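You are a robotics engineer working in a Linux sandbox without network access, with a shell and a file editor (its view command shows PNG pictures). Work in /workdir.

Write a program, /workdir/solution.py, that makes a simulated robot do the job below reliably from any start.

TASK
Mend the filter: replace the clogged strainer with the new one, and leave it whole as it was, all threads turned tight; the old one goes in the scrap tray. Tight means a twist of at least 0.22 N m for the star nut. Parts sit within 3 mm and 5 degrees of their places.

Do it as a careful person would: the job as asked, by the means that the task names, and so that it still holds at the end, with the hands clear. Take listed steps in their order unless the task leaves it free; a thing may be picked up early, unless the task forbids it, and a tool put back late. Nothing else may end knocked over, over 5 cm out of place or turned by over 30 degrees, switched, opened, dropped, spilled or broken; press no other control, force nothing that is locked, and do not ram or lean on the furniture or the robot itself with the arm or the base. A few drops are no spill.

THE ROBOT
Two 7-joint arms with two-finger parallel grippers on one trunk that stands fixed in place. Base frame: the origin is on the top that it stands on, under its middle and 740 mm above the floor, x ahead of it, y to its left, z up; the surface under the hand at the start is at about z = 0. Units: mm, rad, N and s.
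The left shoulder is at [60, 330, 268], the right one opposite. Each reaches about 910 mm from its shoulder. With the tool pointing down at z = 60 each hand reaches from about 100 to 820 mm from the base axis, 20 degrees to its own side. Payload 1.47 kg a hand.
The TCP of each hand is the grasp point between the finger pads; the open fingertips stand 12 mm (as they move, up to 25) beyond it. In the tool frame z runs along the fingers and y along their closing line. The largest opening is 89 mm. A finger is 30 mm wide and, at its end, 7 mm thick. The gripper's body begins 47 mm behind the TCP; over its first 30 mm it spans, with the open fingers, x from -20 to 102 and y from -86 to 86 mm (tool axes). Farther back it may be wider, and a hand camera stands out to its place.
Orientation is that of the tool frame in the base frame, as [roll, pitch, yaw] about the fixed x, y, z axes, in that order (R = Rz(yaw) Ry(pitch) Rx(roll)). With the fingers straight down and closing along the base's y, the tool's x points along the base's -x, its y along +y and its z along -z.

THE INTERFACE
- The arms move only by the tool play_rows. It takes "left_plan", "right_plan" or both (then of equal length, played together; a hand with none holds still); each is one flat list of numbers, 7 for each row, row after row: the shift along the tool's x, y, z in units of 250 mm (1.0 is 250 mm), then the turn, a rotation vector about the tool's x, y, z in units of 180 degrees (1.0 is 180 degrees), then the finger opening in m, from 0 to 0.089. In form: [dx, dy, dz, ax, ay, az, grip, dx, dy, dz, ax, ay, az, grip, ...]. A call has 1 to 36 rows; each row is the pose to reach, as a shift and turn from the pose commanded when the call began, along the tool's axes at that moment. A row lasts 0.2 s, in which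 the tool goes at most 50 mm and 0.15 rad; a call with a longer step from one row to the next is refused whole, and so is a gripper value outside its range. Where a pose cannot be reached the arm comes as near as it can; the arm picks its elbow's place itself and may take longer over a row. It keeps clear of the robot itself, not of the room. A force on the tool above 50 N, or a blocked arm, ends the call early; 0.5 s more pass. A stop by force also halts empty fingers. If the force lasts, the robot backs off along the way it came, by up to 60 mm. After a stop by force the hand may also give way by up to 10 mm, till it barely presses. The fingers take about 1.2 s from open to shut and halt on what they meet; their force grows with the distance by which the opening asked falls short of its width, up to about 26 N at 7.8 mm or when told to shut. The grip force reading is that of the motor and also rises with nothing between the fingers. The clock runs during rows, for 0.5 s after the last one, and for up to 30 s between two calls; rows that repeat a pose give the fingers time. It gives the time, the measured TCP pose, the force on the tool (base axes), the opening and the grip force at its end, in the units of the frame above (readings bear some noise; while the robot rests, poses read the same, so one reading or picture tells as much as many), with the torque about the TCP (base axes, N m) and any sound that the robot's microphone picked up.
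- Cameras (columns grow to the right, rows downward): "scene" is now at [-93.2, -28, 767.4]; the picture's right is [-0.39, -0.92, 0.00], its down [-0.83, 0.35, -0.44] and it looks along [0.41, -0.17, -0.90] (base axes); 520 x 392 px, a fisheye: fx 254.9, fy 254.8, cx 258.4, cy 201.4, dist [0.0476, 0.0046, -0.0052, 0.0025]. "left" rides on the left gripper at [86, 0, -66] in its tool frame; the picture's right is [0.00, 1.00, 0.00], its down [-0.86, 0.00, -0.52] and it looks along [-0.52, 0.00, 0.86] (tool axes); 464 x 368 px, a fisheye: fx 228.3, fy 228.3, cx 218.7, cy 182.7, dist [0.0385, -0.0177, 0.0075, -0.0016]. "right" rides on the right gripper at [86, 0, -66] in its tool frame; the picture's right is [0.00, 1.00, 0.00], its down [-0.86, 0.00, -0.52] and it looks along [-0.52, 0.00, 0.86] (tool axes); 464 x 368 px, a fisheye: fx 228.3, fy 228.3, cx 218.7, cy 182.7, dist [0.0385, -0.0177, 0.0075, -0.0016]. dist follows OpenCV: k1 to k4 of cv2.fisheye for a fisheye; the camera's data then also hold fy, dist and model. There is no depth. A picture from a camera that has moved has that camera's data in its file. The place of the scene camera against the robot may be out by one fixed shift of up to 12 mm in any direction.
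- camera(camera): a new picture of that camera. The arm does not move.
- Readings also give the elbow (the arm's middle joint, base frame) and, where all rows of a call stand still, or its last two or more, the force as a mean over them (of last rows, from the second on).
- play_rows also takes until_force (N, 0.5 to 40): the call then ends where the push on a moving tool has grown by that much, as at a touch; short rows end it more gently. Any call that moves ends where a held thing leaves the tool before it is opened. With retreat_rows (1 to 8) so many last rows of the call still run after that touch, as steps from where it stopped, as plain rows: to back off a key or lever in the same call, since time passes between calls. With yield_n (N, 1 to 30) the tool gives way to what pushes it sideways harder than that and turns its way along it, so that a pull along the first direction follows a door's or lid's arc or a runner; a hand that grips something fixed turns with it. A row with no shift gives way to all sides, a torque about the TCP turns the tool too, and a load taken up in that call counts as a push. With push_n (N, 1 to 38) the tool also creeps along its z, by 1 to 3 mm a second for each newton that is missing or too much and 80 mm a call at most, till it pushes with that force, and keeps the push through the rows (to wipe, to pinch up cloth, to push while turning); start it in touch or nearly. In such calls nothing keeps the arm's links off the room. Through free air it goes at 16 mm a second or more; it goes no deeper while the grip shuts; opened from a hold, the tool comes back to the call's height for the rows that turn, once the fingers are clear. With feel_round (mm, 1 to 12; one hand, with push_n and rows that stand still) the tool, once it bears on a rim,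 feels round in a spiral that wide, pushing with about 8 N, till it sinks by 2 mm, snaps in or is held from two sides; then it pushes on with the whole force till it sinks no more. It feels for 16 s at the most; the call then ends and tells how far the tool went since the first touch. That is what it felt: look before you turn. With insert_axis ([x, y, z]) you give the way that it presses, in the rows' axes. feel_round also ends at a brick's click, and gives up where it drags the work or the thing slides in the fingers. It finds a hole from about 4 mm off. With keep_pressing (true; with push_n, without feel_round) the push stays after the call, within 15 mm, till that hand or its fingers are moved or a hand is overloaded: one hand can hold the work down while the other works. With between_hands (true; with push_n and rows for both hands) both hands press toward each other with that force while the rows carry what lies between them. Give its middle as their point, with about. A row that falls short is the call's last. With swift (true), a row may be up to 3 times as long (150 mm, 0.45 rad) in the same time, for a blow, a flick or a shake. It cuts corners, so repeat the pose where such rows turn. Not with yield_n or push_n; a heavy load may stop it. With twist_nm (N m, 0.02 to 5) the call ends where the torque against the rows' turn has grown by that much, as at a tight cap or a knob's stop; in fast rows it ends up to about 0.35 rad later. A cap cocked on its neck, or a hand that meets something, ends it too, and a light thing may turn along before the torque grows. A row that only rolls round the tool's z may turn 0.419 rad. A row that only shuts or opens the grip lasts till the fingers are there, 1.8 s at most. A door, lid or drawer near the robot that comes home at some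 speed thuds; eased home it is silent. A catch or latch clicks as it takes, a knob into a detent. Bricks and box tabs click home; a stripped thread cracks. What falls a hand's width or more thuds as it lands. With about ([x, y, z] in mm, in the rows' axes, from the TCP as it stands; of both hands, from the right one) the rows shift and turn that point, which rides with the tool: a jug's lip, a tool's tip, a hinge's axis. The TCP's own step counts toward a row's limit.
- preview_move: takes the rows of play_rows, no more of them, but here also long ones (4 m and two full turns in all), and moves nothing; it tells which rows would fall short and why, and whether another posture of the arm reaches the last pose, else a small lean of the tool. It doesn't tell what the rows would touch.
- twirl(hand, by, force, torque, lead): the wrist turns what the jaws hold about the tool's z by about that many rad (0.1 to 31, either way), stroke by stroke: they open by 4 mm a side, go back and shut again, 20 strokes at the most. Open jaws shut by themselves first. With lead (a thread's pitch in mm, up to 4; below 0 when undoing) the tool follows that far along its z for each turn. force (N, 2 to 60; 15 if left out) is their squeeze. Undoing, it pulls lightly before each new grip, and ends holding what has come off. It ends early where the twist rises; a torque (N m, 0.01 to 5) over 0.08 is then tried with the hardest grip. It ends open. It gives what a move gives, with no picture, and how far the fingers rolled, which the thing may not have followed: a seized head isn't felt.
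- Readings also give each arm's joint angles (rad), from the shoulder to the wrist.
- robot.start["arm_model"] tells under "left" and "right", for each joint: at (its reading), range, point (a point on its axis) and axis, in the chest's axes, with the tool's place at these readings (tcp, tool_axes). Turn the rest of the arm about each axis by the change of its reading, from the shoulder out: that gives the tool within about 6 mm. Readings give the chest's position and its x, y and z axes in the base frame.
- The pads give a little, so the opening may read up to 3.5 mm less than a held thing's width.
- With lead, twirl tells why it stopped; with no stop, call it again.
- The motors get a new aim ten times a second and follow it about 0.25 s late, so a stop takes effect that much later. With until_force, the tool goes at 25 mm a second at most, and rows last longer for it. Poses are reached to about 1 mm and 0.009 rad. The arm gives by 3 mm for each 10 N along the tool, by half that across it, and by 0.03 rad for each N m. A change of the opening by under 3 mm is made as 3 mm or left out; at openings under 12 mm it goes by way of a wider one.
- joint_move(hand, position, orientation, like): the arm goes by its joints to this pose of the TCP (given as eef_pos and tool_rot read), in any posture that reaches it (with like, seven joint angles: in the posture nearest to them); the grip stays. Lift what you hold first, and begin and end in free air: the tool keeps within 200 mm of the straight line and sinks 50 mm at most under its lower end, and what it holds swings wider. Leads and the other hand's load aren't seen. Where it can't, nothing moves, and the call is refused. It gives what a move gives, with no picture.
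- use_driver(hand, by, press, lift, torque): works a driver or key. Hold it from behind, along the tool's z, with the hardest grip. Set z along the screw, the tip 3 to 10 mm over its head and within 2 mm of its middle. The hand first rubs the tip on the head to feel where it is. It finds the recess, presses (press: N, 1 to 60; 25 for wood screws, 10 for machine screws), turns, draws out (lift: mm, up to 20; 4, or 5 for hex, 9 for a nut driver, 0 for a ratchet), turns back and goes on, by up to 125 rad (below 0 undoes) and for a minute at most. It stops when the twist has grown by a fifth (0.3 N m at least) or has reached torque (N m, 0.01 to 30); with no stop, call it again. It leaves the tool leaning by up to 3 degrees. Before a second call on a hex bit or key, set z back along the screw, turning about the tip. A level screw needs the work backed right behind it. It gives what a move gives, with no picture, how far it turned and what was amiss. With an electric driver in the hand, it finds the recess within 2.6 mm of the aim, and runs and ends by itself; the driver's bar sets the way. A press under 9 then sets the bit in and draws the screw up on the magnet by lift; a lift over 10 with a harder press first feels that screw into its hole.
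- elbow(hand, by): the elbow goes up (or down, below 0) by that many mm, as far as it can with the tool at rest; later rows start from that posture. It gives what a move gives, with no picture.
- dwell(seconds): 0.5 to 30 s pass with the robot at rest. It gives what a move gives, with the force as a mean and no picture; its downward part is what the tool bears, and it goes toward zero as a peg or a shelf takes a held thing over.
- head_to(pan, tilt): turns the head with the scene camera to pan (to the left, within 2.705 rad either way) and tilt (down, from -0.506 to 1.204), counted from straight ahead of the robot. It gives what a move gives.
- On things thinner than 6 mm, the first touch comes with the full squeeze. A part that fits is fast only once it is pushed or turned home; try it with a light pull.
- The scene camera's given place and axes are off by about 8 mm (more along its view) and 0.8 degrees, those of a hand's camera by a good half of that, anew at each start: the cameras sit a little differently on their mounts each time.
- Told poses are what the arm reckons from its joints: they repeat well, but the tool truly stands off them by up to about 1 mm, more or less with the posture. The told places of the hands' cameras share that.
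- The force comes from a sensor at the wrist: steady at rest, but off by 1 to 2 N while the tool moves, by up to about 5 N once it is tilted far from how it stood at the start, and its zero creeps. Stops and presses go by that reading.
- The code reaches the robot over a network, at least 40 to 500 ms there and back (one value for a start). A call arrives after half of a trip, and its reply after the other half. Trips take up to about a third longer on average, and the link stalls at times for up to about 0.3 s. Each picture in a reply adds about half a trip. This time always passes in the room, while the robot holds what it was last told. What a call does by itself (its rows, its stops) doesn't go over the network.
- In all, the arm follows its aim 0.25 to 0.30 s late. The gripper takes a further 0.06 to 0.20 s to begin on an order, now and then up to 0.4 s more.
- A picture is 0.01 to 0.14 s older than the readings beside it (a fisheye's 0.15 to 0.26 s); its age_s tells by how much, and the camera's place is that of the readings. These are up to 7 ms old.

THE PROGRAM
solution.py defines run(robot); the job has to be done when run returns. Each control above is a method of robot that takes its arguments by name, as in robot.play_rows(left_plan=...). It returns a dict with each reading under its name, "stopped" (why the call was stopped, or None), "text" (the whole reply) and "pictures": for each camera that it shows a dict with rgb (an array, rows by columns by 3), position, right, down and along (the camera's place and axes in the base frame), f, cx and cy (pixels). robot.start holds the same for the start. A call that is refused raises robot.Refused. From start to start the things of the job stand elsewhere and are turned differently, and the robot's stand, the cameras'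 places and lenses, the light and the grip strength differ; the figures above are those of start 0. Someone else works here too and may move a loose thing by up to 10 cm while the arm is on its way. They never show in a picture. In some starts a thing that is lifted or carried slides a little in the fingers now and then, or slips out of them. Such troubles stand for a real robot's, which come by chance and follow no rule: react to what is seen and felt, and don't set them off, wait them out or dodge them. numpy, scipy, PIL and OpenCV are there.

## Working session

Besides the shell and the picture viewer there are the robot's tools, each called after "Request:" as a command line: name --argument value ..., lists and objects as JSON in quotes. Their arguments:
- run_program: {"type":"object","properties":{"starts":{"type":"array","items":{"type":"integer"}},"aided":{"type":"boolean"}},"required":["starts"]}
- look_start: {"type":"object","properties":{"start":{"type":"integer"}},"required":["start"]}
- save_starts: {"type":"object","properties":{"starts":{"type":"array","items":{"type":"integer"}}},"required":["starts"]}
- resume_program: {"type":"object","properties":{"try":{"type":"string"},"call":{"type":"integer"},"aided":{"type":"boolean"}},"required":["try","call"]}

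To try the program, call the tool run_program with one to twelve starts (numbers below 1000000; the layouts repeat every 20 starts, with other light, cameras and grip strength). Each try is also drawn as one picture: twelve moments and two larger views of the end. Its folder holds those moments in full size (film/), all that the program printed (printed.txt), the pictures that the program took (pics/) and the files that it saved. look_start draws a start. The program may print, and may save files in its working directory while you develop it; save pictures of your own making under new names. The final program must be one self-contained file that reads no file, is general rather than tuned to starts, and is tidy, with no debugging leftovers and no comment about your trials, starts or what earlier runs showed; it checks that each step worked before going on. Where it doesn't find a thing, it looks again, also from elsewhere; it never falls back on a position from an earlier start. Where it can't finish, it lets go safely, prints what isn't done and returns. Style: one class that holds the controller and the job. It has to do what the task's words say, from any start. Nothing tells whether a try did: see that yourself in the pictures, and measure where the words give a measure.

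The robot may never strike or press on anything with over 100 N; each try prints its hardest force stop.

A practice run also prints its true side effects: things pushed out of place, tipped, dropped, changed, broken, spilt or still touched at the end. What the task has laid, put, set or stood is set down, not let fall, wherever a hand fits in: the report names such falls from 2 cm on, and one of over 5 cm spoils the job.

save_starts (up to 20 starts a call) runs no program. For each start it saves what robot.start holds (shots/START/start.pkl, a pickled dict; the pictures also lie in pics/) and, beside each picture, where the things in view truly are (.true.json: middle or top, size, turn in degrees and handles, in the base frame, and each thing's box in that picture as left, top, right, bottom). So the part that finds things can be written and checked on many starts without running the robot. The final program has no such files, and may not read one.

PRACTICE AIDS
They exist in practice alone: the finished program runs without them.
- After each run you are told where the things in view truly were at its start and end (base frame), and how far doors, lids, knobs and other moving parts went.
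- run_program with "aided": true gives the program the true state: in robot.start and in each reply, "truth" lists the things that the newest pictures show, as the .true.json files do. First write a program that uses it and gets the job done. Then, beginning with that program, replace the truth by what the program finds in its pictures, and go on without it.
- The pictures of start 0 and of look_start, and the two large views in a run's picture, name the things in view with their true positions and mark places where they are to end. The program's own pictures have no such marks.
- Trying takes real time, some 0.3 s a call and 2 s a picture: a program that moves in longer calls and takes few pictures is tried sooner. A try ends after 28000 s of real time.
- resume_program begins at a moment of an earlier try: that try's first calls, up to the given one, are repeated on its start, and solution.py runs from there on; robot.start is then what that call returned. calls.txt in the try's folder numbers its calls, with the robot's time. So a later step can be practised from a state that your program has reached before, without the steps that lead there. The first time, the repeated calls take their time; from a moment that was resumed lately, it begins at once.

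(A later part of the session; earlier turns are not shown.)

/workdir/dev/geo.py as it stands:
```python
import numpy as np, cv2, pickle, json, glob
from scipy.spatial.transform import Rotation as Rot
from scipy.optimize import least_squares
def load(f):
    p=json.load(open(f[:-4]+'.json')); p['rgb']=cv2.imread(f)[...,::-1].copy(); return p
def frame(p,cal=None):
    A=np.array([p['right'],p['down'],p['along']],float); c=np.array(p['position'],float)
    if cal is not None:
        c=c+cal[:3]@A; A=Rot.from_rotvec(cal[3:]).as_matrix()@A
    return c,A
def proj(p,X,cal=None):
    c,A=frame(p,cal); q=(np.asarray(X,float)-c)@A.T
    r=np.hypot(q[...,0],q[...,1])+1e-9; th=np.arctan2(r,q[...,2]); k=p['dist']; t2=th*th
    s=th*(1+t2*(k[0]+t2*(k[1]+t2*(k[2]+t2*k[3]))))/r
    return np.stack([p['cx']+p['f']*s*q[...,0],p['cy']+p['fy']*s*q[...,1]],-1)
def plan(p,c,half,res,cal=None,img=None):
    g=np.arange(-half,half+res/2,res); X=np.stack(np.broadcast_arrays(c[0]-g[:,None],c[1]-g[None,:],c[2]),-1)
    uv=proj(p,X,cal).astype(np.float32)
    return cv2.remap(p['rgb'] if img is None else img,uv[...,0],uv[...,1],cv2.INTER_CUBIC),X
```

```bash
cd /workdir && cat src/4_job.py dev/footer.py dev/build.sh dev/data.py dev/sub.py
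```

```text
    # ---------------------------------------------------------------- taking and placing

    def grasps(self, part, preferred):
        """Ways to take a part where it is now, as (cost, hand, aim)."""
        top, shape = self.places[part][:3, 3], PARTS[part]
        options = []
        for hand in SIDE:
            for sixths in range(-2, 10):
                for lean in (0, 0.27, -0.27):
                    aim = self.facing(hand, top) + [0, 0, shape.grasp, SIDE[hand] * sixths * np.pi / 6, lean, 0]
                    aim[:3] -= self.tool(aim)[:3, 2] * 3 * abs(lean) / 0.27 * (part == 'nut')
                    options.append((3 * (hand != preferred) + 0.3 * abs(sixths) + 20 * abs(lean), hand, aim))
        return options

    def pick(self, part, preferred):
        """Close in on a part, looking on the way, and lift it. Does nothing more if the part has been moved."""
        shape = PARTS[part]
        opening = 2 * shape.radius + 26
        on_rod = self.where(part) == 'filter'
        options = self.grasps(part, preferred)
        hand, aim = self.choose(options, self.hull(preferred, opening), part, 80)
        if hand is None:
            raise RuntimeError(f'no hand can get at the {shape.name}')
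        offset = aim[:3] - self.places[part][:3, 3]
        self.travel(hand, aim + 80 * UP, opening)
        for height in (80, 32 - shape.grasp, 0):
            if height < 80 and not self.move(hand, aim + height * UP, 4, until_force=5):
                raise InterruptedError(f'the fingers met something on the way down to the {shape.name}')
            if self.watch(hand, part) > 6:
                self.rise(hand, 80 - height)
                return
            aim[:3] = self.places[part][:3, 3] + offset
        if on_rod and part in ('nut', 'dome'):
            self.seats[part, hand] = self.places[part][:2, 3]
        self.move(hand, aim)
        self.set_grip(hand, 0)
        if abs(self.readings[hand + '_finger_gap'] - 2 * shape.radius) > 5:
            raise InterruptedError(f'the fingers did not close on the {shape.name}')
        self.take_hold(hand, part)
        if on_rod and part == 'nut':
            self.unscrew(hand)
        if on_rod:
            self.draw_off(hand, part)
        else:
            self.rise(hand, 20, 10)

    def take_hold(self, hand, part):
        """Note how the part sits in the fingers while its pose is known, and what a free fit makes of that."""
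        view, resting = self.look(hand), self.places.pop(part)
        resting = self.best_pose(view, part, self.around((0, 0, 0), 3, 1) + resting - np.eye(4), STANDING).pose
        pose = np.linalg.inv(self.tool(self.actual(hand))) @ resting
        seen = self.fit_held(view, hand, part, pose)
        bias = np.zeros(6) if seen is None else np.append((pose - seen)[:3, 3], np.cross(seen[:3, 2], pose[:3, 2]))
        self.held = Record(hand=hand, part=part, pose=pose, bias=bias)

    def draw_off(self, hand, part):
        """Lift the held part clear of the rod."""
        clear = self.carrying(np.append(self.axis[hand], ROD_TOP + 14 + PARTS[part].height), self.aim[hand][3])
        if not self.rise(hand, clear[2] - self.aim[hand][2], 5, until_force=10):
            raise InterruptedError(f'the {PARTS[part].name} caught on the rod')

    def carrying(self, top, yaw):
        """The aim that holds the part upright with its top at this place."""
        pose = self.held.pose
        aim = np.array([*top, yaw, np.arctan2(-pose[0, 2], -pose[2, 2]), 0])
        aim[:3] -= self.tool(aim)[:3, :3] @ pose[:3, 3]
        return aim

    def held_top(self):
        return (self.tool(self.actual(self.held.hand)) @ self.held.pose)[:3, 3]

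    def placings(self, top):
        hand = self.held.hand
        yaw = self.facing(hand, top)[3]
        return [(0.3 * abs(sixths), hand, self.carrying(top, yaw + SIDE[hand] * sixths * np.pi / 6))
                for sixths in range(-2, 10)]

    def parking_spots(self):
        """Roomy places on the bench for the held part, best first."""
        shape, here = PARTS[self.held.part], self.held_top()[:2]
        free = cv2.distanceTransform((self.relief(0) == 0).astype(np.uint8), cv2.DIST_L2, 5) * CELL
        spots, room = self.grid(MAP_X[::4], MAP_Y[::4]), free[::4, ::4].ravel() - shape.radius
        cost = np.linalg.norm(spots - here, axis=1) + 5 * np.maximum(65 - room, 0)
        for hand in SIDE:
            cost += 2 * np.maximum(330 - self.polar(hand, spots)[0], 0)
        if self.where('old') != 'tray':
            lane = np.linspace(self.axis[self.main], self.tray.middle, 20)
            cost += 2 * np.maximum(70 - np.linalg.norm(spots[:, None] - lane, axis=2).min(1), 0)
        usable = (room > 25) & (spots[:, 0] > 130) & (spots[:, 0] < 450) & (abs(spots[:, 1]) < 450)
        return [np.append(spot, shape.height) for spot in spots[usable][np.argsort(cost[usable])][:12]]

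    def put(self, goal):
        """Take the held part to its goal, or to a free place on the bench if this hand can't get it there."""
        hand, part = self.held.hand, self.held.part
        shape = PARTS[part]
        if goal == 'filter' and self.seat():
            return
        tops = [np.append(self.tray.middle, TRAY_FLOOR + shape.height)] if goal == 'tray' else []
        for top in tops + self.parking_spots():
            _, aim = self.choose(self.placings(top), self.hull(hand, 2 * shape.radius + 16), None, 30)
            if aim is not None:
                break
        else:
            raise RuntimeError(f'there is no place to set the {shape.name} down')
        to_tray = top[2] > shape.height
        self.travel(hand, aim + (60 if to_tray else 25) * UP)
        view = self.look_at_held()
        if to_tray and (not self.find_tray(view) or self.tray_depth(*top[:2]) < 45):
            return
        self.move(hand, self.carrying(top + [0, 0, 20], aim[3]), 15)
        self.move(hand, self.carrying(top + [0, 0, 6], aim[3]), 4, until_force=3)
        self.move(hand, self.carrying(top - [0, 0, 6], aim[3]), 1.5, until_force=3)
        self.release(top[2])

    def seat(self):
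        """Lower the held part over the rod and let go once it is home. False if this hand can't get there."""
        hand, part = self.held.hand, self.held.part
        shape = PARTS[part]
        home = shape.seat + (8 if part == 'nut' else 0)
        centre = self.seats.get((part, hand), self.axis[hand])
        above = np.append(centre, ROD_TOP + 8 + shape.height)
        _, aim = self.choose(self.placings(above), self.hull(hand), None, 10)
        if aim is None:
            return False
        self.travel(hand, aim + 6 * UP)
        for offset in np.vstack([np.zeros((2, 2)), self.ring(1.3, 0, 4)[:, :2], self.ring(2.4, 0, 8)[:, :2]]):
            self.look_at_held()
            self.move(hand, self.carrying(above + [*offset, 0], aim[3]), 10)
            self.aim[hand] += 0.3 * (self.actual(hand) - self.aim[hand])
            for height, step in ((min(home + 30, above[2]), 4), (home - 3, 1.5)):
                if not self.move(hand, self.carrying([*centre + offset, height], aim[3]), step, until_force=4):
                    break
            if self.held_top()[2] > home + 1.5:
                self.move(hand, self.carrying([*centre + offset, home - 3], aim[3]), 1.5, until_force=5)
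            self.look_at_held()
            if self.held_top()[2] < home + (1.5 if part != 'new' else 3):
                self.release(home)
                return True
            self.draw_off(hand, part)
        return False

    def release(self, level):
        """Let go of the part, whose top is at this level, draw back and look where it has ended."""
        self.places[self.held.part] = self.pose([*self.held_top()[:2], level])
        held, self.held = self.held, None
        hand, shape = held.hand, PARTS[held.part]
        self.set_grip(hand, 2 * shape.radius + 16)
        self.rise(hand, 45, 15)
        self.watch(hand, held.part)

    def transfer(self, part, goal, preferred):
        """Get a part to its goal, however often it has to be found and taken anew."""
        hint = None
        for _ in range(12):
            try:
                if not self.held:
                    if part not in self.places:
                        self.search(part, hint)
                    if self.where(part) == goal:
                        return
                    hint = self.places[part][:3, 3]
                    self.pick(part, preferred)
                if self.held:
                    self.put(goal)
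            except InterruptedError as trouble:
                print(f'Trying again: {trouble}.')
                hint = self.recover()
        raise RuntimeError(f'the {PARTS[part].name} would not go to the {goal}')

    def recover(self):
        """After a mishap, get the busy hand clear if it is empty. Returns where that hand was."""
        hand = min(SIDE, key=lambda hand: abs(self.aim[hand][1] - 450 * SIDE[hand]) < 30)
        place = self.aim[hand][:3]
        if not self.held:
            self.rest(2)
            self.set_grip(hand, max(self.grip[hand], 70))
            self.rise(hand, 40)
        return place

    # ---------------------------------------------------------------- the thread

    def turn(self, hand, angle, count, lift=0.0, tug=0.0, **limits):
        """Roll the gripped nut by an angle, counter-clockwise from above, following its thread."""
        rows = np.linspace(0, angle, count + 1)[1:, None] * [0, 0, PITCH / (2 * np.pi), 1, 0, 0] + lift * UP
        return self.play(hand, self.aim[hand] + np.vstack([rows] + [rows[-1] + tug * UP] * 4 * (tug > 0)), **limits)

    def regrip(self, hand, yaw, height):
        """Let go of the nut, roll to a yaw and take it again, nearer to where the rod has been pulling the hand."""
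        start, goal = self.aim[hand].copy(), self.aim[hand].copy()
        start[:3] = goal[:3] = *(start + 0.4 * (self.actual(hand) - start))[:2], height
        goal[3] = yaw
        rows = np.linspace(start, goal, int(abs(yaw - start[3]) / 0.4) + 2)
        grips = [self.grip[hand]] + [50] * (len(rows) + 1) + [0] * 3
        self.play(hand, [start, *rows] + [goal] * 4, grips)

    def stroke_yaws(self, hand):
        yaw = self.facing(hand, (*self.axis[hand], 0))[3]
        return sorted((yaw, yaw + SIDE[hand] * STROKE))

    def unscrew(self, hand):
        """Undo the gripped nut stroke by stroke, pulling lightly, till it comes away in the fingers."""
        low, high = self.stroke_yaws(hand)
        height, slack = self.aim[hand][2], self.force(hand)[2]
        for _ in range(16):
            angle = high - self.aim[hand][3]
            self.turn(hand, angle, int(angle / 0.4) + 1, lift=1.0, tug=1.5)
            if slack - self.force(hand)[2] < 3 and self.rise(hand, 6, 1, until_force=4):
                return
            height += PITCH * angle / (2 * np.pi)
            self.regrip(hand, low, height)
        self.held = None
        raise RuntimeError('the star nut does not come off')

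    def twist(self, hand):
        """The mean torque with which the nut resists being tightened."""
        torques = []
        for _ in range(8):
            self.rest()
            torques.append(self.readings[hand + '_torque'][2])
        return np.mean(torques)

    def tighten(self):
        """Run the nut down the rod and turn it tight. Returns the torque that it then holds."""
        hand = self.main
        low, high = self.stroke_yaws(hand)
        height = self.places['nut'][2, 3] + PARTS['nut'].grasp
        aim = np.array([*self.axis[hand], height, low if hand == 'left' else high, 0, 0])
        self.travel(hand, aim + 36 * UP, 56)
        self.move(hand, aim, 4, until_force=5)
        for _ in range(14):
            self.regrip(hand, high, height)
            if not self.turn(hand, -STROKE, 11, lift=-0.5, twist_nm=0.15):
                break
            height = max(height - PITCH * STROKE / (2 * np.pi), PARTS['nut'].seat + PARTS['nut'].grasp)
        else:
            return 0.0
        self.turn(hand, 0.6, 3)
        self.regrip(hand, (low + high) / 2, PARTS['nut'].seat + PARTS['nut'].grasp)
        self.turn(hand, -1.5, 25, twist_nm=0.1)
        self.turn(hand, -0.25, 5)
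        for _ in range(9):
            torque = self.twist(hand)
            if torque > TIGHT + 0.08:
                break
            self.turn(hand, -0.05, 1)
        self.set_grip(hand, 56)
        self.rise(hand, 45, 15)
        return torque

    # ---------------------------------------------------------------- the job

    def survey(self):
        """Find the filter, the tray and the new strainer."""
        for hand in SIDE:
            self.withdraw(hand)
        for pan, tilt in ((0.1, 1.1), (-0.3, 1.0), (0.4, 1.0)):
            self.readings = self.robot.head_to(pan=pan, tilt=tilt)
            scene = self.look('scene')
            if self.find_tray(scene) and self.find_filter(scene):
                break
            for hand in SIDE:
                self.withdraw(hand)
        else:
            raise RuntimeError('the filter and the tray were not both found')
        self.find_tray(scene)
        for part in ('nut', 'dome', 'old'):
            self.places[part] = self.pose([*self.axis[self.main], PARTS[part].seat])
        poses = self.pose(self.grid(np.arange(40, 560, 3), np.arange(-500, 500, 3), [PARTS['new'].height]))
        score = self.colour_match(scene, PARTS['new'].marks, poses)
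        if score.max() > 0.4:
            self.places['new'] = poses[score.argmax()]
        else:
            self.search('new')

    def mend(self):
        self.survey()
        scrapper = 'left' if self.tray.middle[1] > 0 else 'right'
        self.transfer('nut', 'bench', self.main)
        self.transfer('dome', 'bench', self.main)
        self.transfer('old', 'tray', scrapper)
        self.transfer('new', 'filter', self.main)
        self.transfer('dome', 'filter', self.main)
        self.transfer('nut', 'filter', self.main)
        print('torque', self.tighten())
        self.watch(self.main, 'nut')
        for hand in SIDE:
            self.withdraw(hand)


def run(robot):
    FilterMender(robot).mend()


# ======== development only
import traceback, time, pickle
TRUE = {'nut': 'star nut', 'dome': 'filter dome', 'new': 'strainer', 'old': 'clogged strainer'}
np.set_printoptions(precision=2, suppress=True, linewidth=200)


class Spy:
    def __init__(s, robot):
        s.r = robot; s.start = robot.start; s.Refused = robot.Refused; s.n = 0; s.truth = robot.start.get('truth'); s.t = 0
    def __getattr__(s, name):
        def call(**kw):
            s.n += 1
            r = getattr(s.r, name)(**kw)
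            if r.get('truth'): s.truth = r['truth']
            s.t = r.get('t', s.t)
            if name == 'preview_move' and 'fall short' in r['text'] and VERBOSE > 1: print('      preview', r['text'][:130])
            extra = r['text'].split('head pan')[-1].split('\n')[1:] if name != 'preview_move' else []
            extra = [e for e in extra if e.strip() and not e.startswith(('truth', 'left_', 'right_', 'chest'))] if name != 'camera' else []
            extra = [e for e in extra if e != r.get('stopped')]
            why = (r.get('stopped') or '')
            usual = 'as much as was asked' in why
            if extra or (why and (VERBOSE > 1 or not usual)):
                print(f'   #{s.n} t={s.t} stopped:', why[:50 if usual else 200], '|', ' / '.join(extra)[:200])
            return r
        return call


VERBOSE = 1
say = print
def print(*a, **k):
    with open('log.txt', 'a') as f: say(*a, file=f)
STATE = ''


def tilt_of(pose):
    return round(float(np.degrees(np.arccos(np.clip(pose[2, 2], -1, 1)))), 1)


class Dev(FilterMender):
    def true(s, part):
        for t in s.robot.truth or []:
            if t['name'] == TRUE.get(part, part): return '(%d %d %d t%d y%d)' % (*t['centre'], t['tilt'], t['yaw'])
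    def log(s, *a):
        print(f'#{s.robot.n} t={s.robot.t:.0f}', *a)
    def mid(s, part, pose):
        return s.carry(pose, np.array([[0, 0, -PARTS[part].height / 2]]))[0]
    def look(s, camera):
        v = super().look(camera)
        s.shots.append(dict(n=s.robot.n, camera=camera, truth=s.robot.truth, mount=s.mount[camera].copy(), held=s.held and dict(vars(s.held)),
                            tool=None if camera == 'scene' else s.tool(s.actual(camera)), places=dict(s.places), axis=dict(s.axis), tray=s.tray and dict(vars(s.tray))))
        return v
    def best_pose(s, view, part, *a, **k):
        f = super().best_pose(view, part, *a, **k); s.fits.append((round(float(f.share), 2), round(float(f.colour), 2))); return f
    def took(s):
        f, s.fits = s.fits, []; return f
    def calibrate(s, hand, top):
        v = super().calibrate(hand, top); s.log('calibrate', hand, 'from', top, len(v), 'mount', s.mount[hand] * [1, 1, 1, 1e3, 1e3, 1e3], 'axis', s.axis.get(hand), s.took()); return v
    def survey(s):
        if s.skip: return
        super().survey(); s.log('survey tray', s.tray.middle, 'new', s.places['new'][:3, 3], s.true('new'), s.true('nut'))
        cv2.imwrite('relief.png', s.relief(0)[::-1, ::-1].clip(0, 255).astype(np.uint8))
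    def watch(s, hand, part):
        d = super().watch(hand, part); p = s.places.get(part)
        s.log('  watch', part, hand[0], *([None] if p is None else (s.mid(part, p), tilt_of(p))), s.where(part), 'true', s.true(part), 'moved %.1f' % d, s.took()); return d
    def choose(s, *a, **k):
        r = super().choose(*a, **k); s.log('  choose', *r); return r
    def show_held(s, tag):
        h = s.held; p = s.tool(s.actual(h.hand)) @ h.pose
        s.log('  ' + tag, h.part, h.pose[:3, 3], np.degrees(h.pose[:2, 2]), 'mid', s.mid(h.part, p), 'true', s.true(h.part), 'gap', s.readings[h.hand + '_finger_gap'], s.readings[h.hand + '_grasp_force'], 'F', s.force(h.hand), s.took())
    def take_hold(s, *a):
        super().take_hold(*a); s.show_held('hold'); s.log('    bias', s.held.bias * [1, 1, 1, 57, 57, 57])
    def look_at_held(s):
        v = super().look_at_held(); s.show_held('held'); return v
    def transfer(s, *a):
        s.stage += 1
        if s.stage < s.skip: return
        s.log('TRANSFER', *a); s.snap(); return super().transfer(*a)
    def snap(s):
        pickle.dump({k: v for k, v in vars(s).items() if k not in ('robot', 'shots', 'fits', 'readings', 'skip')}, open(f'state_{s.robot.n}.pkl', 'wb'))
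    def tighten(s):
        s.stage += 1; s.log('TIGHTEN'); s.snap(); return super().tighten()
    def regrip(s, hand, *a):
        if VERBOSE > 1: s.log('    regrip', s.actual(hand), s.force(hand), s.readings[hand + '_torque'], s.true('nut'))
        return super().regrip(hand, *a)
    def unscrew(s, hand):
        super().unscrew(hand); s.log('  unscrewed', s.true('nut'))
    def twist(s, hand):
        t = super().twist(hand); s.log('  twist %.3f' % t, 'yaw %.3f' % s.actual(hand)[3], s.true('nut'), s.readings[hand + '_grasp_force']); return t
    def recover(s, *a):
        s.log('RECOVER', {p: s.true(p) for p in PARTS}); r = super().recover(*a); s.log('   then', {p: s.true(p) for p in PARTS}); return r


def run(robot):
    job = Dev(Spy(robot)); job.fits = []; job.shots = []; job.stage = job.skip = 0
    if STATE:
        vars(job).update(pickle.loads(__import__('zlib').decompress(__import__('base64').b64decode(STATE)))); job.skip, job.stage = job.stage, 0
    try:
        job.mend()
    except Exception:
        print(traceback.format_exc()); say(traceback.format_exc()[-200:])
    job.log('END', {p: job.true(p) for p in PARTS})
    pickle.dump(job.shots, open('shots.pkl', 'wb'))
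#!/bin/bash
# dev/build.sh [final|N] [state.pkl]: join the sources into solution.py, with the development footer unless "final"
cd /workdir
cat src/[0-9]_*.py > solution.py
if [ "$1" != final ]; then python3 - "${1:-1}" "$2" >> solution.py <<'P'
import sys,zlib,base64
s=open('dev/footer.py').read().replace('VERBOSE = 1\n',f'VERBOSE = {sys.argv[1]}\n')
if sys.argv[2]: s=s.replace("STATE = ''","STATE = %r"%base64.b64encode(zlib.compress(open(sys.argv[2],'rb').read())).decode())
print(s,end='')
P
fi
python3 -m py_compile solution.py && wc -l solution.py
import sys,glob,pickle,json,numpy as np,cv2,importlib.util,types
sys.path.insert(0,'/workdir/dev')
from geo import load
ns={}
exec(''.join(open(f).read() for f in sorted(glob.glob('/workdir/src/[0-9]_*.py'))),ns)
S=types.SimpleNamespace(**ns); M=S.FilterMender; PARTS=S.PARTS
np.set_printoptions(precision=2,suppress=True,linewidth=200)
TRUE={'nut':'star nut','dome':'filter dome','new':'strainer','old':'clogged strainer'}
m=M.__new__(M)
def shots(run):
    d=glob.glob(f'/workdir/runs/{run}')[0]
    sh=pickle.load(open(d+'/shots.pkl','rb')); fs=[f for f in sorted(glob.glob(d+'/pics/*.png'),key=lambda f:int(f.split('/')[-1].split('_')[0])) if not f.split('/')[-1].startswith('000')]
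    fs=fs[len(fs)-len(sh):]
    last={s['camera']:s['mount'] for s in sh}
    for s,f in zip(sh,fs):
        s['file']=f; s['mount']=last[s['camera']]; s['true']={p:t for p in TRUE for t in s['truth'] or [] if t['name']==TRUE[p]}
    return sh
def view(s):
    m.mount={s['camera']:s['mount']}; m.axis=s['axis']; m.main='left'; m.places=dict(s['places']); m.tray=s['tray'] and S.Record(**s['tray'])
    return m.view(load(s['file']),s['camera'])
def draw(v,part,pose,Sc=3,half=75,label=''):
    pts,px,n,off,w=m.nearest_edges(v,part,pose,2.5)
    c=(px.min(0)+px.max(0))/2; x0,y0=np.clip(c-half,-190,400).astype(int)
    im=cv2.copyMakeBorder(np.ascontiguousarray(v.picture['rgb'][...,::-1]),200,300,200,300,0)[y0+200:y0+200+2*half,x0+200:x0+200+2*half]
    im=cv2.resize((255*(im/255.)**0.75).astype(np.uint8),None,fx=Sc,fy=Sc,interpolation=cv2.INTER_CUBIC)
    for p,o,ww in zip(px,off,w):
        q=((p-[x0,y0]+0.5)*Sc-0.5)*16
        cv2.circle(im,(int(q[0]),int(q[1])),16,(0,255,0) if abs(o)<1 and ww>0.5 else (0,0,255),-1,cv2.LINE_AA,4)
    im=im[::-1,::-1].copy(); cv2.putText(im,label,(3,14),0,0.45,(0,255,255),1); return im
def sheet(ims,out='/workdir/my/z.png',cols=4):
    ims=list(ims)
    while len(ims)%cols: ims.append(ims[0]*0)
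    cv2.imwrite(out,np.vstack([np.hstack(ims[r:r+cols]) for r in range(0,len(ims),cols)]))
def sub(f,a,b,n=1):
    f='/workdir/'+f; s=open(f).read(); assert a in s,(f,a); open(f,'w').write(s.replace(a,b) if n==0 else s.replace(a,b,n))
```

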